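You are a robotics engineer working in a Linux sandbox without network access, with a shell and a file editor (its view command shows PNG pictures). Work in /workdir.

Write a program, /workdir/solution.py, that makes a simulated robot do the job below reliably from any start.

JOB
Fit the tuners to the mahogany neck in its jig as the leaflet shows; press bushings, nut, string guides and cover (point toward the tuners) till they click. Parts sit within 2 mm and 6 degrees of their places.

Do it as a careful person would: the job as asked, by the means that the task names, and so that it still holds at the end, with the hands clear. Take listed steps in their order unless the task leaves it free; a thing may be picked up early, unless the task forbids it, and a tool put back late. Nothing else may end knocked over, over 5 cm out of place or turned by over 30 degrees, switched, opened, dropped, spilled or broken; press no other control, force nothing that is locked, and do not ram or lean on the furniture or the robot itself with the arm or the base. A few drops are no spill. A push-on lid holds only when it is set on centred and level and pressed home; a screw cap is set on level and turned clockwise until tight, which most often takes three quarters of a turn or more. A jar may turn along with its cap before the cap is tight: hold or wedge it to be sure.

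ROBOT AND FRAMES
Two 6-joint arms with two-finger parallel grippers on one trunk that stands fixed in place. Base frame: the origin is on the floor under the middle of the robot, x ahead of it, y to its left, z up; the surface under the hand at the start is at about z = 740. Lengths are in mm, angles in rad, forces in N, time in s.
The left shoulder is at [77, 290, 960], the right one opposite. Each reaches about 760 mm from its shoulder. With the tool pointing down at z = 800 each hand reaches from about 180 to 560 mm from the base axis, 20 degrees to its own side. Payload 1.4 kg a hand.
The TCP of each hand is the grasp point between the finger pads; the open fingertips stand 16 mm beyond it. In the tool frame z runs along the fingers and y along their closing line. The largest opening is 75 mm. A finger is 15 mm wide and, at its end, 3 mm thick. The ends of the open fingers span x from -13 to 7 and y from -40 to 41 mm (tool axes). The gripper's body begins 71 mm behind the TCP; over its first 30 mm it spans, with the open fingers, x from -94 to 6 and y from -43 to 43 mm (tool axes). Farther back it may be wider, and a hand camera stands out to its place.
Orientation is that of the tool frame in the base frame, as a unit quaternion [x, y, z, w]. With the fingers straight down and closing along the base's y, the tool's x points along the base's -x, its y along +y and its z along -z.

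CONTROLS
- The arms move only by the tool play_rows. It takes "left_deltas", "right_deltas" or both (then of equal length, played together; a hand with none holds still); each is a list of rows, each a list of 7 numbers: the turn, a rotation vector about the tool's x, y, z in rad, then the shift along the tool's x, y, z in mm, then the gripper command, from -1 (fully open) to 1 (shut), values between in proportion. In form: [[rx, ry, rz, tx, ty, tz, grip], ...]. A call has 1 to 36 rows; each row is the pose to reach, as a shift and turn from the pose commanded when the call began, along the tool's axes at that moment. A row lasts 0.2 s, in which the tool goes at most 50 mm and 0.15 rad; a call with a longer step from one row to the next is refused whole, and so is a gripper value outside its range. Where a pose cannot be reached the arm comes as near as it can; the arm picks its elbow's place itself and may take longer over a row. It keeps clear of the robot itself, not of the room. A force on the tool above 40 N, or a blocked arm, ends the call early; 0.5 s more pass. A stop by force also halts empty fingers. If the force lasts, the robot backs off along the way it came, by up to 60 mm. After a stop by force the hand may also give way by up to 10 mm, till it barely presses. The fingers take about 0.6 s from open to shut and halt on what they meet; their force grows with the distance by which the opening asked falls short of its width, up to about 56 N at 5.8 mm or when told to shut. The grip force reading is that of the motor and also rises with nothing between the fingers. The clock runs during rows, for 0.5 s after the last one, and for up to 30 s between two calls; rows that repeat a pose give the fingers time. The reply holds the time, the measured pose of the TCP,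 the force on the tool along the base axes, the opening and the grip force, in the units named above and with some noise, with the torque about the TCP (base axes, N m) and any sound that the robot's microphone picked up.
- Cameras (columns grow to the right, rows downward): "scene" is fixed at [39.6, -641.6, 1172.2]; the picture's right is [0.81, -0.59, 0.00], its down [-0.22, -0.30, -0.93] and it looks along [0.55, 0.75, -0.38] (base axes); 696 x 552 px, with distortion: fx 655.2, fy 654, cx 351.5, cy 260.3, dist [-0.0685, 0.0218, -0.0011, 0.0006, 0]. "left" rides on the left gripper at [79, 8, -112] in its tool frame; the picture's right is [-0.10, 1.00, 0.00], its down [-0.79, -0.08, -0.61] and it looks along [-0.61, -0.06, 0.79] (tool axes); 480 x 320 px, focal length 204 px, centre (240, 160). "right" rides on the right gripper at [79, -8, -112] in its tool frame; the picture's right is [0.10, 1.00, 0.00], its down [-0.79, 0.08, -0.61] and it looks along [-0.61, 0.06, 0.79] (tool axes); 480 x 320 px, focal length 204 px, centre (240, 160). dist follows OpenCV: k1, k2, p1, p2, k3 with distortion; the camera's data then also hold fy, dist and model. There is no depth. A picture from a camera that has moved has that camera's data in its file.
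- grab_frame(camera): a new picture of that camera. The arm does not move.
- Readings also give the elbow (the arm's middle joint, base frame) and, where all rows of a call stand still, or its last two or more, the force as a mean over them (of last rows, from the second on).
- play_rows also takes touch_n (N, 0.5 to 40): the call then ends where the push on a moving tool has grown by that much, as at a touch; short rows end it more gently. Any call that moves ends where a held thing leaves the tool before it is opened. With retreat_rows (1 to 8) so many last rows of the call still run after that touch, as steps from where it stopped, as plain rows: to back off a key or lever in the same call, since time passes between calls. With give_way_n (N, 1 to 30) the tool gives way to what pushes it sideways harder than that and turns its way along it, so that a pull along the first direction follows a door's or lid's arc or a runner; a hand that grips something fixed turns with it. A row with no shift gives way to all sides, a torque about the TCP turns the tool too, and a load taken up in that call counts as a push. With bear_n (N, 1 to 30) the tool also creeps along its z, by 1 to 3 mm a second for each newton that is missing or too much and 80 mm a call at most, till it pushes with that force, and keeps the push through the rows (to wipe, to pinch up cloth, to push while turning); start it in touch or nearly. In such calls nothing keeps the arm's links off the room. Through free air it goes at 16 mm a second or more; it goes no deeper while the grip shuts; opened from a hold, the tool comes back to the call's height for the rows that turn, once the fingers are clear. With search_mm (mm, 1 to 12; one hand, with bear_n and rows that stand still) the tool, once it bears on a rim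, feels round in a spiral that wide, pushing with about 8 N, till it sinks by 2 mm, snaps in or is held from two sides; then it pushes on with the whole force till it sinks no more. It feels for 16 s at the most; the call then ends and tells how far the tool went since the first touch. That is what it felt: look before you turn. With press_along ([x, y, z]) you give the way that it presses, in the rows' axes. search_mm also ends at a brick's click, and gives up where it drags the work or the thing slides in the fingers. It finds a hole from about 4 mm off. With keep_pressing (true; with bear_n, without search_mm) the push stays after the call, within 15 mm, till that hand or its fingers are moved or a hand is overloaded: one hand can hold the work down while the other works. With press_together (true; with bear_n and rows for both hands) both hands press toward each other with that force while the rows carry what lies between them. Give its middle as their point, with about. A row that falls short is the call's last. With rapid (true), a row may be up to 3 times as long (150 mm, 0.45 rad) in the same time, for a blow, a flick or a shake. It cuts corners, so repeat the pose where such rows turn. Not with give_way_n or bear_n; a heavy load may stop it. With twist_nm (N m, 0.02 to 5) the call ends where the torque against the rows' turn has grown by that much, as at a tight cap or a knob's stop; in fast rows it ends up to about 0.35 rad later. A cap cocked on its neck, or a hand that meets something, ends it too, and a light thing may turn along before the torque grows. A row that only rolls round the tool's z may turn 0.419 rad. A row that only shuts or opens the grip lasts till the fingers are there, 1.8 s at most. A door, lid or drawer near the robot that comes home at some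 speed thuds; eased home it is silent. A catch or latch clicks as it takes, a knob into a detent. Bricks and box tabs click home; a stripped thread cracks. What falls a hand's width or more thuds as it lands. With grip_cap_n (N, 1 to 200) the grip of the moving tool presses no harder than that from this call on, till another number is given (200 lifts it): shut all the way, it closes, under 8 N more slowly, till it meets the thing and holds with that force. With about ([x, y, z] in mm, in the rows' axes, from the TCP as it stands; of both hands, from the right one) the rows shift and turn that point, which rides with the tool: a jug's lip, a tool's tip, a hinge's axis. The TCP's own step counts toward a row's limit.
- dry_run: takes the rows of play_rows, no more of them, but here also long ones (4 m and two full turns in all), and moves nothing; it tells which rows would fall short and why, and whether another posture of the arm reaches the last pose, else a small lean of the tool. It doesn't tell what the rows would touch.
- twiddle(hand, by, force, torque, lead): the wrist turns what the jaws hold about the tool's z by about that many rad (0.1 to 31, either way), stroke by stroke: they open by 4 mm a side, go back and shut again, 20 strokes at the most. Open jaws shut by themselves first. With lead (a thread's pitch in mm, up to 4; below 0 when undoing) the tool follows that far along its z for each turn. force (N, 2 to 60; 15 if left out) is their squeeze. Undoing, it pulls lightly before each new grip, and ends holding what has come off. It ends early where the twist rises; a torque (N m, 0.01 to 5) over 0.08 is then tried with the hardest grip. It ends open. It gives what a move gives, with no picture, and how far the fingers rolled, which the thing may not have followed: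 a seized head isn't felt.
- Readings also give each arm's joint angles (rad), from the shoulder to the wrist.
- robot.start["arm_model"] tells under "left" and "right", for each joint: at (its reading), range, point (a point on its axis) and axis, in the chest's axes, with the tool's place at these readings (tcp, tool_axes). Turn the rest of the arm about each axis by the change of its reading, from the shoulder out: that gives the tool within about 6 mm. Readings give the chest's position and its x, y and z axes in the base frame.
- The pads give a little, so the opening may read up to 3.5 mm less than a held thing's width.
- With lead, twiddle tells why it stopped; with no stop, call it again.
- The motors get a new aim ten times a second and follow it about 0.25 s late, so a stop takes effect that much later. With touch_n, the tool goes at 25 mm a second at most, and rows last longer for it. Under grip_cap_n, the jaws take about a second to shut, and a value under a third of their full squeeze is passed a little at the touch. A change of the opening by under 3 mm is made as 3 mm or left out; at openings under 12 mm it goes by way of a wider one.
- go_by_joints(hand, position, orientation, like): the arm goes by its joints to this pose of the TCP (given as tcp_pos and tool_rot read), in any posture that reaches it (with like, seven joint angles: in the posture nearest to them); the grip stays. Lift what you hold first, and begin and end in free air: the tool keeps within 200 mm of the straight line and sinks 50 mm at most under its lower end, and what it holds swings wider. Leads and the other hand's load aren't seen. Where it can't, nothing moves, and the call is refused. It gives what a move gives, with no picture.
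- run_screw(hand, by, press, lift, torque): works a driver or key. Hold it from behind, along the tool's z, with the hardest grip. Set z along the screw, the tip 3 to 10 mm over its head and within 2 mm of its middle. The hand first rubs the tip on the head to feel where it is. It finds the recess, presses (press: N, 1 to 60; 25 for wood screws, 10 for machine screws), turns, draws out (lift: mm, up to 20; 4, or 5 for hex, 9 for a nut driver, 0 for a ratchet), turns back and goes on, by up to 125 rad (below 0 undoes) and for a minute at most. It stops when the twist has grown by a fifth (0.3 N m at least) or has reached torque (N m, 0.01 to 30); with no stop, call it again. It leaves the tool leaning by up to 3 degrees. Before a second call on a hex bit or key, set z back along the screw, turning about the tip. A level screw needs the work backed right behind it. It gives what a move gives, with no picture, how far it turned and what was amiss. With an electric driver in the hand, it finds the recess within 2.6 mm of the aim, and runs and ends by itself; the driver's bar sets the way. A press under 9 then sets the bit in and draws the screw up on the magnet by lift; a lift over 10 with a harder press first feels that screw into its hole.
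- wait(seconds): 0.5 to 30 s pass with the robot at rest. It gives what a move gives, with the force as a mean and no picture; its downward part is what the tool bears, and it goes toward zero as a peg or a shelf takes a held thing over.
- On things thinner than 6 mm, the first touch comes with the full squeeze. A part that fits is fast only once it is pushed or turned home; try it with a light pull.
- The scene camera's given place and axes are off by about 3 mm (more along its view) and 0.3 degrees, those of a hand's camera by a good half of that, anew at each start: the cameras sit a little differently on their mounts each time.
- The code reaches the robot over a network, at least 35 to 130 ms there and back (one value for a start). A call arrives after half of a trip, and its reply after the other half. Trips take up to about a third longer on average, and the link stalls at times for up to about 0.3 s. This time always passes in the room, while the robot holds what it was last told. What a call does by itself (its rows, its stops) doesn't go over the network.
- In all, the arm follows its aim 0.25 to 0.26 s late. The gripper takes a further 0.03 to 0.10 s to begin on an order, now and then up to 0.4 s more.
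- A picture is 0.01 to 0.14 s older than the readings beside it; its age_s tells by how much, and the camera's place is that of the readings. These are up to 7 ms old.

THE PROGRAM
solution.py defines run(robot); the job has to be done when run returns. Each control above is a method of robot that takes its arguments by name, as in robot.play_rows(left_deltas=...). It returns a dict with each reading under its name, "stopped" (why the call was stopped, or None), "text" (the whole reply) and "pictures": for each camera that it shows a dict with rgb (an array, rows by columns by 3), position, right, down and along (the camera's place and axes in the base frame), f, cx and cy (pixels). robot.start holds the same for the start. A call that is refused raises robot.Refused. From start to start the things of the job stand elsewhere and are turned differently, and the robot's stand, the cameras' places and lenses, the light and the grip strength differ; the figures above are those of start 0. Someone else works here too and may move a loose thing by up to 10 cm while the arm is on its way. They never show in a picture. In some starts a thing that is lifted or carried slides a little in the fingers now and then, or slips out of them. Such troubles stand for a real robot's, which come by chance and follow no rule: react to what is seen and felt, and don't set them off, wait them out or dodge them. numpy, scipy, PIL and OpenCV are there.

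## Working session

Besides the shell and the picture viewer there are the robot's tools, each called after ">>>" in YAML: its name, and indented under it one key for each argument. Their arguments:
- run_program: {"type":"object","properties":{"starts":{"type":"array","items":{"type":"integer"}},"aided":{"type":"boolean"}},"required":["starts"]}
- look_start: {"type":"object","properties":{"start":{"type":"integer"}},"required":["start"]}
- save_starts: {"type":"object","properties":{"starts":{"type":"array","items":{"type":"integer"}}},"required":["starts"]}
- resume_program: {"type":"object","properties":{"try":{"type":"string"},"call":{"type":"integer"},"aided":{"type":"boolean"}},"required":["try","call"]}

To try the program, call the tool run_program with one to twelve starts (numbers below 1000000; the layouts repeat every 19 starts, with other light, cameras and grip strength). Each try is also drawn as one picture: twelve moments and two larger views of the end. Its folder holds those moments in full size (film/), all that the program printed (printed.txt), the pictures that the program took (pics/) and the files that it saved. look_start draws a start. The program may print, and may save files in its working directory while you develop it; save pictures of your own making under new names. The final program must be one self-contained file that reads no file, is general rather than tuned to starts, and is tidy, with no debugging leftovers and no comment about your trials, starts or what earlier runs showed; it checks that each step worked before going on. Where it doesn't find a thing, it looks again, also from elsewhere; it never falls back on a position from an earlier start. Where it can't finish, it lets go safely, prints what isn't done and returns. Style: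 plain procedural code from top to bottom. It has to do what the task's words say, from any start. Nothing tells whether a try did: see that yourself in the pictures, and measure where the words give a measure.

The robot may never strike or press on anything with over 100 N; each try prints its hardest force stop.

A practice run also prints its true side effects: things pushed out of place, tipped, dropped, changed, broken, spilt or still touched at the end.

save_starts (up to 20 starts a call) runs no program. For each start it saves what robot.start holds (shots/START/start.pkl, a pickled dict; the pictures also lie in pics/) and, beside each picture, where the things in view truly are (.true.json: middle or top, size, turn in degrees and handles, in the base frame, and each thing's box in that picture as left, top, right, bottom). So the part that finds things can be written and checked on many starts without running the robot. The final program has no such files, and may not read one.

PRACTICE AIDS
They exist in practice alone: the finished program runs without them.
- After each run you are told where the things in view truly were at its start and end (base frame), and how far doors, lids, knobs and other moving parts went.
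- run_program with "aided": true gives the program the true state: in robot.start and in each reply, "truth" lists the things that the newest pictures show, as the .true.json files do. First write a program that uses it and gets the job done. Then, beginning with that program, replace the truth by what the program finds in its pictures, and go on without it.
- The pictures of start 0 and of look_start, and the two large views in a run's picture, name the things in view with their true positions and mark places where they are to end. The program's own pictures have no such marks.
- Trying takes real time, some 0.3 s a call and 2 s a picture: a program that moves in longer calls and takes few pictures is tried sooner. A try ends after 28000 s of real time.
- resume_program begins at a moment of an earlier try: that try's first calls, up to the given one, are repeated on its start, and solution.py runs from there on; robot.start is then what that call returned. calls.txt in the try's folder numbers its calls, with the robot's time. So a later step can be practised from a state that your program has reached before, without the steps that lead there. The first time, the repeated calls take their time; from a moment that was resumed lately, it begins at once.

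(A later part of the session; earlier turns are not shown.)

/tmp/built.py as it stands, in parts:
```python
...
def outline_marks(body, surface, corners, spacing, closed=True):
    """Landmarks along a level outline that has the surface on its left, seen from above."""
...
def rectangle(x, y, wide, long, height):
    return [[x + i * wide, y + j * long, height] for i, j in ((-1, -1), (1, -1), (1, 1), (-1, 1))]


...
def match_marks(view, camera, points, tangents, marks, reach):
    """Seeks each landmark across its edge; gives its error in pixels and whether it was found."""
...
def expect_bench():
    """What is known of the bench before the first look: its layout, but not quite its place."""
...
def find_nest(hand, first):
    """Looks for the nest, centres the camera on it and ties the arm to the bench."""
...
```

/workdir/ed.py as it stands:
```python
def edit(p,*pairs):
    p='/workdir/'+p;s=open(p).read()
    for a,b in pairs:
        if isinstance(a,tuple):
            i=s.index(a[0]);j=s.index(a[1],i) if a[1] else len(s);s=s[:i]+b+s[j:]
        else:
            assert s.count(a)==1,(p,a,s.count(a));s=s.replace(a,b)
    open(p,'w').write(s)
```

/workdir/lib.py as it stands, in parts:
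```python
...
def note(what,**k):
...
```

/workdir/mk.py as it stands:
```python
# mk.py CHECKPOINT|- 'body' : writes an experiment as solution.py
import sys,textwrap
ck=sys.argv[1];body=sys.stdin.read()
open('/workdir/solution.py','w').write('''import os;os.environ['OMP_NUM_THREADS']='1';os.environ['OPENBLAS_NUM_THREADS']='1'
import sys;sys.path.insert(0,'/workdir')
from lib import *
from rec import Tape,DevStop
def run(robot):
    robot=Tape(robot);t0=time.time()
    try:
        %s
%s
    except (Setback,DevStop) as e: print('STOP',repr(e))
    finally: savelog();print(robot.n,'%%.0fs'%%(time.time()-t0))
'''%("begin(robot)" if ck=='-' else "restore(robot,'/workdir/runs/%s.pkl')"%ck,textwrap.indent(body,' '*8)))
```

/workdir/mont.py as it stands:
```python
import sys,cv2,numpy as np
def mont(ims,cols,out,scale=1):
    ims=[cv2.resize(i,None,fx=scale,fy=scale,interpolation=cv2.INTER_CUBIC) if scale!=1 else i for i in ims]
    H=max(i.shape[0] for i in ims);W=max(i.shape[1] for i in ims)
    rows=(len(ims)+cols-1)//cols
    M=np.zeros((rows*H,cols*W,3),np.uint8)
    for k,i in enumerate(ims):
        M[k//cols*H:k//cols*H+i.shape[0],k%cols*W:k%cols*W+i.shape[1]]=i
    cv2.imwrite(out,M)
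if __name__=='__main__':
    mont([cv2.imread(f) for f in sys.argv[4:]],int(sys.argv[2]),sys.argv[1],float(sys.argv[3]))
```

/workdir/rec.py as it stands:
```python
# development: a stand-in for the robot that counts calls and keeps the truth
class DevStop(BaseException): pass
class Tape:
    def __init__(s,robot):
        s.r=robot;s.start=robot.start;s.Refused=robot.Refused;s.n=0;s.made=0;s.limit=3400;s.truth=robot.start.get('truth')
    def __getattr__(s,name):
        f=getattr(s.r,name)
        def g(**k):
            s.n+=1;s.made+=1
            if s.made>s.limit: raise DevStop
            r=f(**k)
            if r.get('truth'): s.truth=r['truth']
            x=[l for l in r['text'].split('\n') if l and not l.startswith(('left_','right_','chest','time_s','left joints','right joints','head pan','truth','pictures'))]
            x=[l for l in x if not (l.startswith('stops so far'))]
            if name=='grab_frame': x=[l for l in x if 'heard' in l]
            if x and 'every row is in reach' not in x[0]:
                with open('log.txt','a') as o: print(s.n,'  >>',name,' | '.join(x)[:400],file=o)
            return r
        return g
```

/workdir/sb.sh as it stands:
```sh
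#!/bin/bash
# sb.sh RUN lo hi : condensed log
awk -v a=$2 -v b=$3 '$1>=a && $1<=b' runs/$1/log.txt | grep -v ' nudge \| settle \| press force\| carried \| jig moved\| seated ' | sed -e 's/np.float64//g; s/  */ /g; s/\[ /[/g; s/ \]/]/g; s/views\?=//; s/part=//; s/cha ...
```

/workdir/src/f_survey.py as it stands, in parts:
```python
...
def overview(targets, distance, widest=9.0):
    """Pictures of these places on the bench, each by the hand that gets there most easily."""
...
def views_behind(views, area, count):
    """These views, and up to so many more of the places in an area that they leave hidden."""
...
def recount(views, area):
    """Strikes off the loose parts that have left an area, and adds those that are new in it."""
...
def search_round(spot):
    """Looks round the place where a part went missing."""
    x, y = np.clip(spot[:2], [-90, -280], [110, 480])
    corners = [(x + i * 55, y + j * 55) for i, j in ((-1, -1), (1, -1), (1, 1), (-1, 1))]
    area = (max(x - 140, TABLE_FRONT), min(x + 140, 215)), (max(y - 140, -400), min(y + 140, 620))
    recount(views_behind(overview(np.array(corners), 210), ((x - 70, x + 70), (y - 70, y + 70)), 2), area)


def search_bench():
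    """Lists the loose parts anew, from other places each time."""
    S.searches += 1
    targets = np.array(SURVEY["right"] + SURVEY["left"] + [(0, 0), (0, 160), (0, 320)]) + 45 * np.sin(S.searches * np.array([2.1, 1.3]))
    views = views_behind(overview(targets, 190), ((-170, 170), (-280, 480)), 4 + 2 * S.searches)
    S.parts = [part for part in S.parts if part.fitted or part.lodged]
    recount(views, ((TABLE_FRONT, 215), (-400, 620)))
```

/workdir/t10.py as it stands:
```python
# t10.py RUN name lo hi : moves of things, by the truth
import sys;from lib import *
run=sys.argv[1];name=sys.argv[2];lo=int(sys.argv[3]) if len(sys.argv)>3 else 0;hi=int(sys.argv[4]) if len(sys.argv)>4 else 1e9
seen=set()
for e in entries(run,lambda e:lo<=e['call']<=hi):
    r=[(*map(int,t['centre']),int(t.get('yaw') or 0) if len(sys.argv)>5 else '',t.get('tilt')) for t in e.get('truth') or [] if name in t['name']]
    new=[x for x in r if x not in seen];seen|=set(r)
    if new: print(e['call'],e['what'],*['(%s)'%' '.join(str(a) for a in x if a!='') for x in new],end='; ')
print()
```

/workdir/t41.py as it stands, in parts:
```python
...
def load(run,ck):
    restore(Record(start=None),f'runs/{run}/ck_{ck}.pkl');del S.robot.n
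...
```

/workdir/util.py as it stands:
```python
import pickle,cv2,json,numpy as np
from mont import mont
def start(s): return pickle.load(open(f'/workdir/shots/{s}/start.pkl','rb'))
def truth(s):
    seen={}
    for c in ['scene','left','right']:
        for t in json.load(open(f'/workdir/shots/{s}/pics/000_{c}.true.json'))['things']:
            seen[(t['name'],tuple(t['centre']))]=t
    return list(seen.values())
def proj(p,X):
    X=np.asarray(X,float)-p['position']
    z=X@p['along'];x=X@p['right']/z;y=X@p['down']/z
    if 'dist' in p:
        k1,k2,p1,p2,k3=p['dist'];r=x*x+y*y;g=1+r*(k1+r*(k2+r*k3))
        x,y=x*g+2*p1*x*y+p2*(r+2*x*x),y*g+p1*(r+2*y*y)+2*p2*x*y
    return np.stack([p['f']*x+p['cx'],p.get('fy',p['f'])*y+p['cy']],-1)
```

View /workdir/v/a.png

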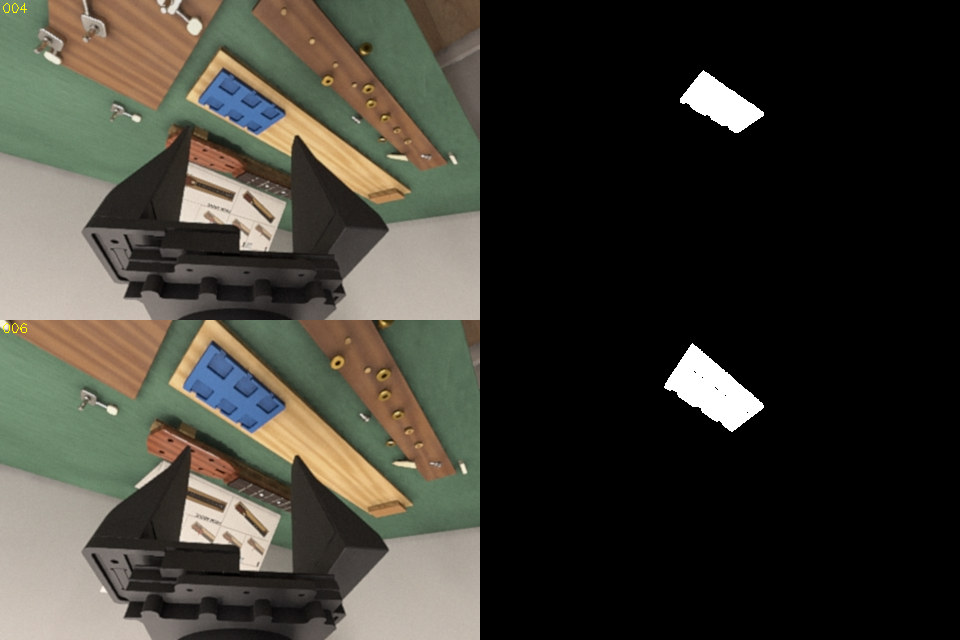

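```bash
cd /workdir && python mk.py - <<'E'
import lib
old=lib.nest_sides_found
def nsf(view):
    marks = outline_marks("jig", "nest", rectangle(*SLABS["nest"][1:]), 4)
    error, found = match_marks(view, view.camera, marks[:, :3], marks[:, 3:6], marks, np.full(len(marks), 3.0))
    print(robot.n,view.hand,view.matches,[(round(np.mean(found[marks[:, 3:6] @ way > 0.9]),2),round(np.mean((found & (abs(error) < 2))[marks[:, 3:6] @ way > 0.9]),2)) for way in (X, Y, -X, -Y)].__repr__().replace('np.float64',''))
    note('nest',views=[view]);return old(view)
lib.nest_sides_found=nsf
S.parts, S.cradle, S.neck_known = [], None, False
expect_bench()
find_nest('right',True);find_nest('left',False)
E
```

```text
(no output)
```

>>> run_program:
  starts: [139]
  aided: true

```text
start 139: the program ran to its end; ended at 25 s after 25 calls; force stops 0; side effects: none; picture: runs/085_start139/film.png
truly, at the start (base frame, mm): mahogany neck middle [637.0, 225.0, 777.0], turned -88.0 degrees; bass side tuner middle [367.0, -136.0, 767.0], turned -55.0 degrees; bass side tuner middle [428.0, -150.0, 767.0], turned -5.0 degrees; bass side tuner middle [655.0, -163.0, 758.0], turned 1.0 degrees; treble side tuner middle [420.0, -268.0, 767.0], turned -87.0 degrees; treble side tuner middle [494.0, -230.0, 767.0], turned 107.0 degrees; treble side tuner middle [577.0, -268.0, 767.0], turned -101.0 degrees; tuner bushing middle [362.0, 175.0, 753.0], turned -90.0 degrees; tuner bushing middle [362.0, 127.0, 753.0], turned -90.0 degrees; tuner bushing middle [392.0, 245.0, 746.0], turned 68.0 degrees; tuner bushing middle [330.0, 45.0, 746.0], turned 157.0 degrees; tuner bushing middle [352.0, 96.0, 753.0], turned 174.0 degrees; tuner bushing middle [380.0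, 42.0, 753.0], turned -178.0 degrees; bone nut middle [326.0, 418.0, 745.0], turned 178.0 degrees; truss rod cover middle [396.0, 319.0, 749.0], turned -7.0 degrees; string guide middle [397.0, 157.0, 744.0], turned -73.0 degrees
truly, at the end (base frame, mm): mahogany neck middle [637.0, 225.0, 777.0], turned -88.0 degrees; bass side tuner middle [367.0, -136.0, 767.0], turned -55.0 degrees; bass side tuner middle [428.0, -150.0, 767.0], turned -5.0 degrees; bass side tuner middle [655.0, -163.0, 758.0], turned 1.0 degrees; treble side tuner middle [494.0, -230.0, 767.0], turned 107.0 degrees; treble side tuner middle [577.0, -268.0, 767.0], turned -101.0 degrees; tuner bushing middle [362.0, 175.0, 753.0], turned -90.0 degrees; tuner bushing middle [362.0, 127.0, 753.0], turned -90.0 degrees; tuner bushing middle [392.0, 245.0, 746.0], turned 68.0 degrees; tuner bushing middle [330.0, 45.0, 746.0], turned 157.0 degrees; tuner bushing middle [352.0, 96.0, 753.0], turned 174.0 degrees; tuner bushing middle [380.0, 42.0, 753.0], turned -178.0 degrees; bone nut middle [326.0, 418.0, 745.0], turned 178.0 degrees; truss rod cover middle [396.0, 319.0, 749.0], turned -7.0 degrees; string guide middle [397.0, 157.0, 744.0], turned -73.0 degrees; string guide middle [358.0, 354.0, 753.0], turned -44.0 degrees
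5 right 375 [((1.0), (1.0)), ((1.0), (0.81)), ((1.0), (1.0)), ((0.97), (0.23))]
7 right 374 [((1.0), (1.0)), ((1.0), (0.81)), ((1.0), (1.0)), ((1.0), (0.23))]
11 right 380 [((1.0), (1.0)), ((1.0), (0.84)), ((1.0), (1.0)), ((1.0), (0.16))]
15 right 378 [((1.0), (1.0)), ((1.0), (0.81)), ((1.0), (1.0)), ((0.97), (0.29))]
21 right 374 [((1.0), (1.0)), ((1.0), (0.81)), ((1.0), (1.0)), ((1.0), (0.29))]
25 right 368 [((1.0), (1.0)), ((1.0), (0.81)), ((1.0), (1.0)), ((1.0), (0.19))]
STOP Setback("the nest wasn't found")
25 14s
```

```bash
cd /workdir && sed -n '/^def map_ground/,/^def [a-z_]*(.*):$/p' src/d_parts.py | head -40; grep -n "GRID\|MAP_" src/*.py | head -20; sed -n '/^def find_parts/,/^def /p;/^def lies_within/,/^def /p' src/d_parts.py; python t10.py 080_start59 "bass side" 100 450; python - <<'E'
import pickle,glob
d=pickle.load(open(sorted(glob.glob('/workdir/runs/080_start59/ck_*'))[0],'rb')) if 0 else None
E
./sb.sh 080_start59 120 450 170 | head -30
```

```text
def map_ground():
    S.ground = np.full(MAP_SIZE, TABLE, np.float32)
    for outline, _, _, _ in ground_blocks():
        fill(S.ground, (outline[:, :2] - MAP_CORNER)[:, ::-1], float(outline[:, 2].mean()))
    S.footing = cv2.erode(S.ground, np.ones((3, 3)))


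def ground_at(points, ground=None):
src/d_parts.py:155:MAP_CORNER, MAP_SIZE = np.array([-330, -450]), (660, 1130)
src/d_parts.py:186:    S.ground = np.full(MAP_SIZE, TABLE, np.float32)
src/d_parts.py:188:        fill(S.ground, (outline[:, :2] - MAP_CORNER)[:, ::-1], float(outline[:, 2].mean()))
src/d_parts.py:193:    cells = np.clip((points[..., :2] - MAP_CORNER + 0.5).astype(int), 0, np.subtract(MAP_SIZE, 1))
src/g_plan.py:83:            cells = np.clip((points[:, :2] - MAP_CORNER + 0.5).astype(int), 0, np.subtract(MAP_SIZE, 1))
src/g_plan.py:85:    x, y = np.arange(MAP_SIZE[0]) + MAP_CORNER[0], np.arange(MAP_SIZE[1]) + MAP_CORNER[1]
src/g_plan.py:139:    costs[chosen] += clash_cost(tools[chosen], openings[chosen], [np.broadcast_to(TABLE, MAP_SIZE)] * 3)
def lies_within(part, area):
    return all(low < at < high for at, (low, high) in zip(middle_of(part), area))


def is_doubtful(part):
def find_parts(views, area, known):
    """The parts that the views show within an area, ((least x, greatest x), (least y, greatest y)), besides those known."""
    found, fitted = [], [part.kind for part in known if part.fitted]
    for material, size, least in ((IVORY, 5, 0.18), (BRASS, 3.5, 0.2), (STEEL, 3, 0.13)):
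        wanted = [kind for kind, model in S.shapes.items() if material in model.anchors and fitted.count(kind) < model.needed]
        for spot in spots_of(views, material, size, least, area) if wanted else []:
            showing = views_on(views, spot)
            if not showing or any(distance_to(part, spot) < 3 for part in [*known, *(each for each in found if not is_doubtful(each))]):
                continue
            part = identify(wanted, showing, spot, material)
            if abs(resting_lift(S.shapes[part.kind], part.frame)) < 4 and part.colour > 0.15 and part.edges > 0.12 and part.colour + 3 * part.edges > 0.95:
                found.append(part)
    kept = []
    for part in sorted(found, key=lambda part: -part.score):
        if not any(overlap(better, part) for better in [*kept, *known]):
            kept.append(part)
    return kept
100 plan (189 -406 761 14) (268 -287 767 0) (558 -261 758 0); 110 shut (267 -286 767 0); 117 held (376 -209 790 1); 121 tap (378 -210 778 1); 131 measure (377 -210 777 0); 193 shut (189 -406 761 15); 202 held (379 -170 788 0); 206 tap (378 -169 778 1); 207 sink (378 -169 777 1); 218 measure (378 -169 777 0); 
121 tap aim=[0.2 -0.2 0.] over=[0.3 0.3 6.5] off=[-0.4 0. 0.]
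122 sink z=0.04
131 measure m284/137,m412/144 <far tuner [20.7 -38.8 759.7] t0 c0.88 e0.53> off=[-0. 0.2 -0.3 -0.3 -0.6 -0.]
131 checkpoint name=a tuner
142 inspect m29/0,m138/0 <far tuner [-134.8 -240.7 747.] t13 c0.85 e0.45> found=<far tuner [-133.8 -240.5 748.1] t15 c0.92 e0.39>
144 plan right width=5.80 direct=True cost=0.23
150 before m104/5 <far tuner [-133.9 -240.5 748.1] t15 c0.60 e0.05> ch=[-0. 0. -0.1 -0.1 0. -0.]
150 setback the far tuner isn't where it was
171 measure m264/90,m399/125 <far tuner [21.6 4.2 759.4] t15 c-0.62 e0.10> off=[15. 0.1 -3.8 0.5 2.5 -0.3]
181 inspect m30/0,m139/0 <far tuner [-133.8 -240.5 748.1] t15 c0.92 e0.39> found=<far tuner [-133.9 -240.4 748.1] t15 c0.93 e0.37>
183 plan right width=5.80 direct=True cost=1.64
188 before m163/0 <far tuner [-133.8 -240.4 748.2] t15 c0.18 e0.36> ch=[0.2 -0.2 0.7 0.1 0. 0.]
193 shut miss=[0.1 -0.2 0. 0.3 0. 0.3] width=4.70
202 held m328/132 <far tuner [22.8 0.6 770.4] t2 c0.83 e0.68> ch=[-1.5 -0.5 -0.1 0.2 -1.6 0.3]
206 tap aim=[0. 0. 0.] over=[0. -0.5 7.1] off=[0.4 -0.1 1.1]
207 sink z=0.90
218 measure m301/157,m379/125 <far tuner [21.2 1.7 759.6] t0 c0.86 e0.53> off=[-0.3 -0. -0.6 0. -0.1 -0.1]
218 checkpoint name=a tuner
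228 inspect m201/88,m264/36 <near tuner [18.6 -223.7 749.2] t0 c0.90 e0.52> found=<near tuner [18.4 -223.4 749.3] t0 c0.89 e0.50>
239 inspect m168/23,m61/0 <near tuner [-93.4 -203.6 749.3] t0 c0.92 e0.49> found=<near tuner [-93.6 -203.4 749.5] t0 c0.89 e0.47>
248 inspect m188/138,m52/0 <near tuner [113.7 -250.4 749.] t0 c0.67 e0.39> found=<near tuner [113.3 -250.5 749.8] t1 c0.90 e0.50>
259 inspect m85/0,m125/0 <nut [-171.2 360.4 750.] t94 c0.82 e0.53> found=<cover [-163. 359. 742.7] t38 c0.81 e0.53>
262 >> play_rows left hand out of reach, approached as far as the arm can: row 11 (row 11: the arm would meet the robot's body; short by 5.0 mm and 0.14 rad)
263 >> play_rows left hand out of reach, approached as far as the arm can: row 1 (row 1: the arm would meet the robot's body; short by 7.0 mm and 0.14 rad)
264 >> play_rows left hand out of reach, approached as far as the arm can: row 1 (row 1: the arm would meet the robot's body; short by 6.0 mm and 0.105 rad)
265 >> play_rows left hand out of reach, approached as far as the arm can: row 1 (row 1: the arm would meet the robot's body; short by 8.0 mm and 0.105 rad)
267 >> dry_run left hand would fall short: row 1, 2, 3, 4, 5, 6 (row 1: the arm would meet the robot's body; short by 20.0 mm and 0.314 rad; another posture of the arm re
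271 inspect m261/0,m287/54 <nut [-129.2 416.3 752.5] t88 c1.00 e0.61> found=<nut [-129.1 416.4 751.4] t90 c0.98 e0.73>
271 slots lead=0.24
378 >> dry_run right hand would fall short: row 3, 4, 5, 6 (row 3: the arm would meet the robot's body; short by 7.0 mm and 0.576 rad; another posture of the arm reaches 
```

```bash
cd /workdir && python - <<'E'
from ed import edit
edit('src/f_survey.py',
('''    error, found = match_marks(view, view.camera, marks[:, :3], marks[:, 3:6], marks, np.full(len(marks), 3.0))
    return sum(np.mean((found & (abs(error) < 2))[marks[:, 3:6] @ way > 0.9]) > 0.35 for way in (X, Y, -X, -Y))''',
'''    found = match_marks(view, view.camera, marks[:, :3], marks[:, 3:6], marks, np.full(len(marks), 3.5))[1]
    return sum(np.mean(found[marks[:, 3:6] @ way > 0.9]) > 0.35 for way in (X, Y, -X, -Y))'''),
('''    area = (max(x - 140, TABLE_FRONT), min(x + 140, 215)), (max(y - 140, -400), min(y + 140, 620))
    recount(views_behind(overview(np.array(corners), 210), ((x - 70, x + 70), (y - 70, y + 70)), 2), area)
''','''    views = views_behind(overview(np.array(corners), 210), ((x - 70, x + 70), (y - 70, y + 70)), 2)
    recount(views, np.c_[np.minimum(spot[:2], (x, y)) - 130, np.maximum(spot[:2], (x, y)) + 130])
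'''),
('''[(0, 0), (0, 160), (0, 320)]) + 45''','''[(0, 0), (0, 160), (0, 320), (210, -130), (210, -290)]) + 45'''),
('''    recount(views, ((TABLE_FRONT, 215), (-400, 620)))''','''    recount(views, ((TABLE_FRONT, 310), (-440, 620)))'''))
E
sed -n '/^def spots_of/,/^def identify/p' src/d_parts.py | head -50; cat src/h_handle.py | sed -n '/^def held_poses/,/^def set_aside/p' | head -150
```

```text
def spots_of(views, material, size, least, area):
    """Places on the bench where a material shows in the views, the clearest first."""
    grid = np.stack(np.meshgrid(np.arange(*area[0], 1.5), np.arange(*area[1], 1.5), indexing="ij"), -1)
    points = np.dstack([grid, ground_at(grid, S.footing) + 6])
    total, weights = 0, 0.02
    for view in views:
        pixels, depth = project(view.camera, points)
        weight = (depth > 30) * (sample(view.mask, pixels, cv2.INTER_NEAREST) == 0) * (200 / length(points - view.camera[:3, 3])) ** 5
        total, weights = total + weight * np.maximum(sample(evidence(view)[material], pixels), 0), weights + weight
    smooth = cv2.GaussianBlur(total / weights, (0, 0), size / 1.5)
    peaks = (smooth >= cv2.dilate(smooth, np.ones((9, 9)))) & (smooth > least)
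    return points[peaks][np.argsort(-smooth[peaks])]


def middle_of(part):
    return apply(part.frame, np.array([S.shapes[part.kind].weight], float))[0]


def distance_to(part, point):
    """How far a point is, seen from above, from what shows of a part."""
    skin = apply(part.frame, S.shapes[part.kind].skin[:, :3])
    return length((skin - point)[skin[:, 2] > ground_at(skin, S.footing) - 2, :2]).min(initial=np.inf)


def overlap(part, another):
    return distance_to(part, middle_of(another)) < 2.5


def lies_within(part, area):
    return all(low < at < high for at, (low, high) in zip(middle_of(part), area))


def is_doubtful(part):
    return part.edges < 0.3 and not (part.fitted or part.lodged)


def find_parts(views, area, known):
    """The parts that the views show within an area, ((least x, greatest x), (least y, greatest y)), besides those known."""
    found, fitted = [], [part.kind for part in known if part.fitted]
    for material, size, least in ((IVORY, 5, 0.18), (BRASS, 3.5, 0.2), (STEEL, 3, 0.13)):
        wanted = [kind for kind, model in S.shapes.items() if material in model.anchors and fitted.count(kind) < model.needed]
        for spot in spots_of(views, material, size, least, area) if wanted else []:
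            showing = views_on(views, spot)
            if not showing or any(distance_to(part, spot) < 3 for part in [*known, *(each for each in found if not is_doubtful(each))]):
                continue
            part = identify(wanted, showing, spot, material)
            if abs(resting_lift(S.shapes[part.kind], part.frame)) < 4 and part.colour > 0.15 and part.edges > 0.12 and part.colour + 3 * part.edges > 0.95:
                found.append(part)
    kept = []
    for part in sorted(found, key=lambda part: -part.score):
def held_poses(kind, view, tool, frame):
    """The best fits of a part between the pads: if it has crept a little from this pose, and if it has slid."""
    hub, (x, y, z) = apply(frame, np.array([S.shapes[kind].weight], float))[0], tool[:3, :3].T
    swing, cock = (np.r_[axis, np.cross(axis, hub - tool[:3, 3] - 12 * z)] for axis in (y, np.cross(y, frame[:3, 2])))
    spin = np.r_[frame[:3, 2], np.cross(frame[:3, 2], hub - frame[:3, 3])] * kind.endswith("tuner")
    modes = np.array([swing, spin if S.shapes[kind].spins else cock, np.r_[0, 0, 0, x], np.r_[0, 0, 0, z]])
    crept = [0.012, 0.06 if S.shapes[kind].spins else 0.008, 0.8, 0.8]
    return [refit(kind, [view], frame, np.vstack([modes * sizes, np.diag([0.008] * 3 + [0.25] * 3)]),
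                  np.vstack([modes * sizes * share for share in (-2.5, -1.5, -0.7, 0.7, 1.5, 2.5)]))
            for sizes in np.array([crept, [0.2, 0.15, 3, 3]])[..., None]]


def see_held(hand):
    """Corrects where the held part sits in the fingers, and tells whether it was seen there."""
    view, held, tool = look(hand), S.arm[hand].held, tool_pose(hand)
    frame = tool @ held.frame
    crept, slid = held_poses(held.kind, view, tool, frame)
    plausible = held.kind == "nut" and crept.edges > 0.4  # a nut's shaded side hardly shows, so a wrong pose may fit better
    seen = slid if slid.edges > max(crept.edges + (0.15 if S.shapes[held.kind].spins else 0.1), 0.36) and slid.score > crept.score and not plausible else crept
    note("held", view=view, part=seen, change=twist_between(frame, seen.frame), slid=seen is slid, other=(round(crept.edges, 2), round(slid.edges, 2)))
    if seen.edges < 0.27 or not is_there(seen):
        return False
    held.frame = inverse(tool) @ seen.frame
    if seen is slid and seen.frame[:3, 2] @ frame[:3, 2] < np.cos((9 if held.kind == "bushing" else 5) * DEG):
        raise Setback(f"the {held.kind} has slid in the fingers")
    return True


def hover(hand, frame, height):
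    """Brings the held part so high over a pose, and looks how it sits in the fingers."""
    tool = frame @ inverse(S.arm[hand].held.frame)
    travel(hand, shifted(tool, (height + 6) * Z))
    settle(hand, shifted(tool, height * Z), 2, 2, 2, pace=6)
    return see_held(hand)


def hold_over(hand, goals, height):
    """Brings the held part over the handiest of these goals, and gives that goal."""
    held = S.arm[hand].held
    map_obstacles()
    tools = goals @ inverse(held.frame)
    costs = np.min([fitting_cost(hand, shifted(tools, lift * Z), held.width + OPENING) + 2 * lift for lift in (0.5, 1.5, 3)], 0)
    for k in np.argsort(costs)[:4]:
        if costs[k] < np.inf and can_reach(hand, [shifted(tools[k], height * Z), tools[k]]):
            if not hover(hand, goals[k], height) and held.kind == "bushing" and S.setbacks < 4:
                raise Setback("the bushing isn't to be seen where it should be in the fingers")
            return goals[k]
    raise Setback(f"the {held.kind} can't be brought to its place in this grip")


def bring(hand, frame, across, along, tries):
    """Nudges the held part to a pose, minding its foot most; gives how far the foot is then off."""
    held = S.arm[hand].held
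    tool, foot = frame @ inverse(held.frame), held.frame[:3, 3]
    settle(hand, tool, across, along, tries, foot, lever=S.shapes[held.kind].lever)
    return -miss_of(hand, tool, foot)


def bear_down(hand, frame, height):
    """Nudges the held part once toward this height over a pose; gives how far from that pose its foot then is."""
    return bring(hand, shifted(frame, height * Z), 0, 0, 1) + height * Z


def press_held(hand, forces):
    held = S.arm[hand].held
    press(hand, (held.frame @ [0, 0, FITS[held.kind].face / 2, 1])[:3], forces)


def beside_post(hand, goal):
    """Whether the hand holds a bushing that is too far from its goal to be on the post."""
    held = S.arm[hand].held
    return held.kind == "bushing" and length((tool_pose(hand) @ held.frame - goal)[:2, 3]) > 4.8


def lower_into(hand, goal, rim, floor):
    """Lowers the held part into a recess, from its rim down to a floor, both so far above a goal.

    As long as it lands on the rim, it is lifted and tried where the recess is then likeliest to be,
    given that the camera tells least about distances along its line of sight.
    """
    sight = unit(goal[:3, 3] - (tool_pose(hand) @ S.arm[hand].mount)[:3, 3])
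    strays = np.mgrid[-7:7.1:0.25, -7:7.1:0.25, :1].reshape(3, -1).T
    odds = (2 + length(strays - 0.5 * sight * [1, 1, 0]) ** 2 - 0.8 * (strays @ sight - 0.5 * sight[:2] @ sight[:2]) ** 2) ** -2
    kind, landings, depth = S.arm[hand].held.kind, [rim - 0.4], min(3.2, 0.55 * (rim - floor))
    for tap in range(21):
        stray, level = strays[odds.argmax()], np.clip(np.median(landings) + 0.4, rim, rim + 1.5)
        aim = twisted(goal, np.r_[0, 0, 0.5 * DEG * np.sqrt(tap) * np.sin(1.7 * tap), stray])
        if tap and tap % 7 == 0:
            bring(hand, shifted(goal, (rim + 7) * Z), 2, 2, 2)
            see_held(hand)
        over = bring(hand, shifted(aim, (level + 1.8) * Z), 0.7, 1.0, 4) + (level + 1.8) * Z
        off = over if over[2] < level - depth else bear_down(hand, aim, level - 5)
        if off[2] > level + 0.4:
            off = bear_down(hand, aim, level - 5)
        note("tap", aim=stray, over=over, off=off)
        there = shifted(aim, off * [1, 1, 0])
        if off[2] < level - 1.2:
            off[2] = bear_down(hand, there, max(level - 6, floor - 1))[2]
            note("sink", z=off[2])
        if kind == "guide" and level - depth <= off[2] < np.median(landings) - 1.5 and S.clicks < 1:
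            press_held(hand, FORCES[:2])
        if S.clicks > 0:
            return
        if off[2] < level - depth:
            if not beside_post(hand, goal) and bring(hand, shifted(there, floor * Z), 3, 0.8, 3)[2] < 4.2 and not beside_post(hand, goal):
                return
            bring(hand, shifted(there, (level + 2) * Z), 3, 1.5, 2)
        landings.append(max(off[2], rim - 1.5))
        for touched in [stray, *np.linspace(stray + over, stray + off, 3) * [1, 1, 0]]:
            odds *= 1 - 0.27 * np.exp(-(length(strays - touched) / 1.1) ** 2)
    raise Setback(f"the {kind} won't go into its place")


def let_go(hand):
    """Opens the fingers a little and lifts them clear."""
    arm, tool = S.arm[hand], tool_pose(hand)
    held, arm.held = arm.held, None
    S.parts.append(new_part(held.kind, tool @ held.frame, edges=1.0))
    set_fingers(hand, max(held.width + OPENING, 13))
    glide(hand, shifted(tool, 30 * approach_of(tool)), 6)
    return S.parts[-1]


def set_aside(hand):
```

```bash
cd /workdir && wc -l src/*.py && grep -n "def " src/d_parts.py src/f_survey.py && sed -n '/^def spots_of/,/^def /p' src/d_parts.py
```

```text
   231 src/a_base.py
   149 src/b_views.py
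   203 src/c_bench.py
   478 src/d_parts.py
   340 src/e_motion.py
   180 src/f_survey.py
   309 src/g_plan.py
   473 src/h_handle.py
    47 src/i_job.py
   219 src/j_neck.py
   133 src/k_fit.py
   117 src/z_run.py
  2879 total
src/d_parts.py:10:def sphere_directions(count):
src/d_parts.py:19:def solid(material, outline, levels, frame=np.eye(4)):
src/d_parts.py:30:def turned_solid(material, levels, frame=np.eye(4)):
src/d_parts.py:34:def rounded(wide, long, radius):
src/d_parts.py:40:def block(material, x, y, wide, long, bottom, top):
src/d_parts.py:44:def hidden(solids, points, sights):
src/d_parts.py:54:def shape(solids, anchors, spacing, **facts):
src/d_parts.py:96:def with_up(up):
src/d_parts.py:102:def attitudes(resting, leaning, yaws):
src/d_parts.py:110:def tipped(degrees, toward=(0,)):
src/d_parts.py:114:def tuner_shape(side):
src/d_parts.py:127:def part_shapes():
src/d_parts.py:163:def ground_blocks():
src/d_parts.py:185:def map_ground():
src/d_parts.py:192:def ground_at(points, ground=None):
src/d_parts.py:197:def evidence(view):
src/d_parts.py:215:    def within(value, low, high, margin):
src/d_parts.py:232:def choose(weights, count):
src/d_parts.py:241:def sights_of(model, frames, view):
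src/d_parts.py:247:def visible_skin(model, frames, view, count):
src/d_parts.py:259:def visible_edges(model, frames, view, count):
src/d_parts.py:270:def unhidden(view, points, pixels):
src/d_parts.py:276:def resting_lift(model, frames):
src/d_parts.py:282:def resolution(view, point):
src/d_parts.py:286:def in_sight(view, point, margin=0.0):
src/d_parts.py:293:def rough_poses(model, views, spot, anchor, count):
src/d_parts.py:328:def edge_errors(model, frames, view, reach, count=72):
src/d_parts.py:344:def refine(model, views, frames, prior, twists=0.0, rests=True, reaches=(3.0, 2.2, 1.5, 1.0, 0.8)):
src/d_parts.py:378:def appraise(model, views, frames):
src/d_parts.py:396:def views_on(views, spot, count=3):
src/d_parts.py:402:def new_part(kind, frame, **facts):
src/d_parts.py:407:def identify(kinds, views, spot, material):
src/d_parts.py:426:def spots_of(views, material, size, least, area):
src/d_parts.py:440:def middle_of(part):
src/d_parts.py:444:def distance_to(part, point):
src/d_parts.py:450:def overlap(part, another):
src/d_parts.py:454:def lies_within(part, area):
src/d_parts.py:458:def is_doubtful(part):
src/d_parts.py:462:def find_parts(views, area, known):
src/f_survey.py:5:def view_of(hand, target, distance, **options):
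src/f_survey.py:13:def nest_sides_found(view):
src/f_survey.py:20:def find_nest(hand, first):
src/f_survey.py:43:def measure_fingers(hand):
src/f_survey.py:58:def neck_pattern():
src/f_survey.py:71:def neck_signs(view):
src/f_survey.py:79:def find_neck(views, centre, shifts, turns, roll=0.0):
src/f_survey.py:100:def survey():
src/f_survey.py:119:def overview(targets, distance, widest=9.0):
src/f_survey.py:133:def views_behind(views, area, count):
src/f_survey.py:152:def recount(views, area):
src/f_survey.py:166:def search_round(spot):
src/f_survey.py:174:def search_bench():
def spots_of(views, material, size, least, area):
    """Places on the bench where a material shows in the views, the clearest first."""
    grid = np.stack(np.meshgrid(np.arange(*area[0], 1.5), np.arange(*area[1], 1.5), indexing="ij"), -1)
    points = np.dstack([grid, ground_at(grid, S.footing) + 6])
    total, weights = 0, 0.02
    for view in views:
        pixels, depth = project(view.camera, points)
        weight = (depth > 30) * (sample(view.mask, pixels, cv2.INTER_NEAREST) == 0) * (200 / length(points - view.camera[:3, 3])) ** 5
        total, weights = total + weight * np.maximum(sample(evidence(view)[material], pixels), 0), weights + weight
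    smooth = cv2.GaussianBlur(total / weights, (0, 0), size / 1.5)
    peaks = (smooth >= cv2.dilate(smooth, np.ones((9, 9)))) & (smooth > least)
    return points[peaks][np.argsort(-smooth[peaks])]


def middle_of(part):
```

```bash
cd /workdir && cat src/f_survey.py
```

```text
# ---------------------------------------------------------------- getting to know the bench

def view_of(hand, target, distance, **options):
    tool, cost = viewpoint(hand, np.array(target, float), distance, **options)
    if np.isinf(cost):
        raise Setback(f"the {hand} camera can't get there")
    travel(hand, tool, np.inf)
    return look(hand)


def nest_sides_found(view):
    """How many of the nest's sides lie in the picture just where they should."""
    marks = outline_marks("jig", "nest", rectangle(*SLABS["nest"][1:]), 4)
    found = match_marks(view, view.camera, marks[:, :3], marks[:, 3:6], marks, np.full(len(marks), 3.5))[1]
    return sum(np.mean(found[marks[:, 3:6] @ way > 0.9]) > 0.35 for way in (X, Y, -X, -Y))


def find_nest(hand, first):
    """Looks for the nest, centres the camera on it and ties the arm to the bench."""
    for guess in ((0, 0), (0, 0), (-100, -100), (-100, 100), (100, 100), (100, -100)):
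        target = np.r_[guess, 762.0]
        for _ in range(4):
            travel(hand, viewpoint(hand, target, 290, steepness=15 * DEG)[0], np.inf)
            view = snap(hand)
            middle = nest_in(view)
            if middle is None or length(middle[:2] - target[:2]) < 35:
                break
            target[:2] = middle[:2]
        if middle is None:
            continue
        if first:
            S.origin = S.origin + middle
            view.camera = shifted(view.camera, -middle)
        saved = S.state.copy(), S.spread.copy(), dict(S.body)
        if nest_sides_found(anchor(view)) == 4 and view.matches > max(100 - 20 * S.setbacks, 50):
            return view
        S.state, S.spread, S.body = saved
    raise Setback("the nest wasn't found")


def measure_fingers(hand):
    """Sees the fingers against the bench at three openings."""
    shots = []
    for width in (75, 45, 20):
        set_fingers(hand, width)
        shots.append((snap(hand), S.arm[hand].width))
    fit_fingers(hand, shots)


SURVEY = {"right": [(0, -110), (-130, -150), (-130, -270), (0, -260), (130, -270), (130, -140), (120, 20), (-130, -30)],
          "left": [(130, 130), (130, 300), (110, 460), (0, 480), (-130, 450), (-130, 330), (-130, 210), (-130, 90)]}
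BENCH_AREAS = (((TABLE_FRONT, 80), (-90, 540)), ((TABLE_FRONT, 210), (-350, -90)))
NECK_WOODS = (((0.67, -0.05, -0.25), (0.08, 0.1, 0.6)), ((0.37, 0.1, -0.7), (0.06, 0.06, 0.45)))  # tones, and how far they vary


def neck_pattern():
    """Points on and round the neck, and how each counts for mahogany, for rosewood and for a bright spot."""
    rows = [(x, y, HEAD_TOP, 0, 0, -3) for x, y in POSTS]
    rows += [(0, y, FINGERBOARD_TOP, 0, 0, 3) for y in (187.5, 245.3, 297, 343, 452.5, 481.3, 506.5)]
    for side in (1, -1):
        for gap, sign in ((-12, 0.5), (-4, 1), (4, -0.7), (12, -0.4)):
            rows += [(side * (x + gap), y, HEAD_TOP, sign, 0, 0) for x, y in HEAD_SIDE[1:]]
            rows += [(side * 12, -68 - gap, HEAD_TOP, sign, 0, 0)]
            rows += [(side * (neck_half_width(y) + gap), y, FINGERBOARD_TOP, 0, sign, 0) for y in np.linspace(115, 535, 12)]
            rows += [(side * 12, y, FINGERBOARD_TOP, 0, sign, 0) for y in (NUT_EDGE - gap, NECK_END + gap)]
    return np.array(rows)


def neck_signs(view):
    """Where a picture shows mahogany, rosewood and bright spots, with a blank margin round it."""
    tone = cv2.GaussianBlur(view.tone, (0, 0), 1.2)
    woods = [np.exp(-np.sum(((tone - mean) / spread) ** 2, -1) / 2) - 0.25 for mean, spread in NECK_WOODS]
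    spots = np.clip(3 * (tone[..., 2] - cv2.GaussianBlur(tone[..., 2], (0, 0), 6)), -1, 1)
    return np.pad(np.dstack([*woods, spots]) * (view.mask == 0)[..., None], ((20, 20), (20, 20), (0, 0))).astype(np.float32)


def find_neck(views, centre, shifts, turns, roll=0.0):
    """Finds the neck within so much of a centre and a roll: many guesses are improved, and ever fewer kept."""
    pattern, signs, chance = neck_pattern(), [neck_signs(view) for view in views], np.random.default_rng(S.setbacks)
    limits = np.r_[turns, shifts]
    guesses = (np.c_[chance.triangular(-1, 0, 1, (16000, 3)), chance.uniform(-1, 1, (16000, 3))] * limits)[:, None]
    for blur, kept in zip((9, 8, 7, 6, 5, 4, 4, 3, 3, 2, 2, 2, 1.5, 1.5, 1, 1), np.geomspace(300, 2, 16).astype(int)):
        changes = guesses.reshape(-1, 6)
        frames = pose(turn(changes[:, :3] + roll * Y), centre + changes[:, 3:]) @ pose(position=-NECK_BALANCE * Y)
        places, score = apply(frames, pattern[:, :3]).astype(np.float32), 0
        for view, sign in zip(views, signs):
            pixels, depth = project(view.camera, places)
            facing = np.clip(2 * np.einsum("nij,nj->ni", unit(view.camera[:3, 3] - places), frames[:, :3, 2]) - 0.2, 0, 1) * (depth > 20)
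            score = score + np.einsum("nij,ij,ni->n", sample(cv2.GaussianBlur(sign, (0, 0), blur), pixels + 20), pattern[:, 3:], facing)
        scores = score.reshape(len(guesses), -1)
        best = guesses[np.arange(len(guesses)), scores.argmax(1)][np.argsort(-scores.max(1))[:kept]]
        steps = chance.normal(size=(kept, 4000 // kept, 6)) * blur * [0.002, 0.03, 0.003, 0.7, 2, 1]
        steps *= chance.uniform(0, 1, steps.shape) ** 2 * (np.arange(4000 // kept) > 0)[:, None]
        guesses = np.clip(best[:, None] + 2 * steps, -limits, limits)
    expect_body("neck", frames[score.argmax()], np.minimum([0.005, 0.03, 0.006, 1.5, 1.5, 1.5], limits), NECK_BALANCE * Y)


def survey():
    """Ties both arms to the bench, and finds the neck and the loose parts."""
    S.parts, S.cradle, S.neck_known, views = [], None, False, []
    forget()
    expect_bench()
    for hand in ("right", "left"):
        views.append(find_nest(hand, hand == "right"))
        measure_fingers(hand)
        views += [view_of(hand, (x, y, 750), 210) for x, y in SURVEY[hand]]
    centre_origin()
    views = [view for view in views if view.matches > 40]
    find_neck(views, (135, 250, 764), (60, 60, 1), (0.002, 0.005, 0.1))
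    S.cradle, S.neck_known, S.marks = S.body["neck"], True, np.vstack([bench_marks(), neck_marks()])
    map_ground()
    for area in BENCH_AREAS:
        S.parts += find_parts(views, area, S.parts)
    note("survey", views=views, found=S.parts)


def overview(targets, distance, widest=9.0):
    """Pictures of these places on the bench, each by the hand that gets there most easily."""
    costs = [{hand: viewpoint(hand, np.r_[target, 750.0], distance)[1] + 0.004 * length(target + S.origin[:2] - [200, 300 * SIDE[hand]])
              for hand in HANDS} for target in targets]
    views = []
    for hand in sorted(HANDS, key=lambda each: each != S.active):
        for target, cost in zip(targets, costs):
            tool = viewpoint(hand, np.r_[target, 750.0], distance)[0]
            if hand == min(cost, key=cost.get) and cost[hand] < np.inf and can_reach(hand, [tool]):
                travel(hand, tool, np.inf)
                views.append(look(hand, widest))
    return views


def views_behind(views, area, count):
    """These views, and up to so many more of the places in an area that they leave hidden."""
    map_obstacles()
    spots = np.array([(x, y, 0.0) for x in np.arange(*area[0], 4) for y in np.arange(*area[1], 4)])
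    spots[:, 2], fresh = ground_at(spots) + 6, views
    for _ in range(count):
        for view in fresh:
            pixels, depth = project(view.camera, spots)
            line = spots + np.multiply.outer(np.arange(2, 60, 3), unit(view.camera[:3, 3] - spots))
            spots = spots[(depth > 300) | (sample(view.mask, pixels, cv2.INTER_NEAREST) > 0) | np.any(ground_at(line) > line[..., 2], 0)]
        if len(spots) < 6:
            break
        company = np.array([np.sum(length(spots - spot) < 30) for spot in spots])
        spot = spots[np.argmax(np.minimum(company, 30) - length(spots[:, :2] - np.mean(area, 1)) / 12)]
        spots, fresh = spots[length(spots - spot) > 20], close_views(spot, 35, 1)
        views = views + fresh
    return views


def recount(views, area):
    """Strikes off the loose parts that have left an area, and adds those that are new in it."""
    map_ground()
    for part in [part for part in S.parts if not part.fitted and not part.lodged]:
        showing = views_on(views, middle_of(part))
        if showing and lies_within(part, area):
            seen = refit(part.kind, showing, part.frame, np.diag([0.01, 0.01, 0.02, 1, 1, 0.1]))
            if seen.colour < 0.1:
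                S.parts.remove(part)
    found = find_parts(views, area, [part for part in S.parts if not is_doubtful(part)])
    S.parts = [part for part in S.parts if not (is_doubtful(part) and any(overlap(each, part) for each in found))] + found
    note("recount", views=views, found=found)


def search_round(spot):
    """Looks round the place where a part went missing."""
    x, y = np.clip(spot[:2], [-90, -280], [110, 480])
    corners = [(x + i * 55, y + j * 55) for i, j in ((-1, -1), (1, -1), (1, 1), (-1, 1))]
    views = views_behind(overview(np.array(corners), 210), ((x - 70, x + 70), (y - 70, y + 70)), 2)
    recount(views, np.c_[np.minimum(spot[:2], (x, y)) - 130, np.maximum(spot[:2], (x, y)) + 130])


def search_bench():
    """Lists the loose parts anew, from other places each time."""
    S.searches += 1
    targets = np.array(SURVEY["right"] + SURVEY["left"] + [(0, 0), (0, 160), (0, 320), (210, -130), (210, -290)]) + 45 * np.sin(S.searches * np.array([2.1, 1.3]))
    views = views_behind(overview(targets, 190), ((-170, 170), (-280, 480)), 4 + 2 * S.searches)
    S.parts = [part for part in S.parts if part.fitted or part.lodged]
    recount(views, ((TABLE_FRONT, 310), (-440, 620)))
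```

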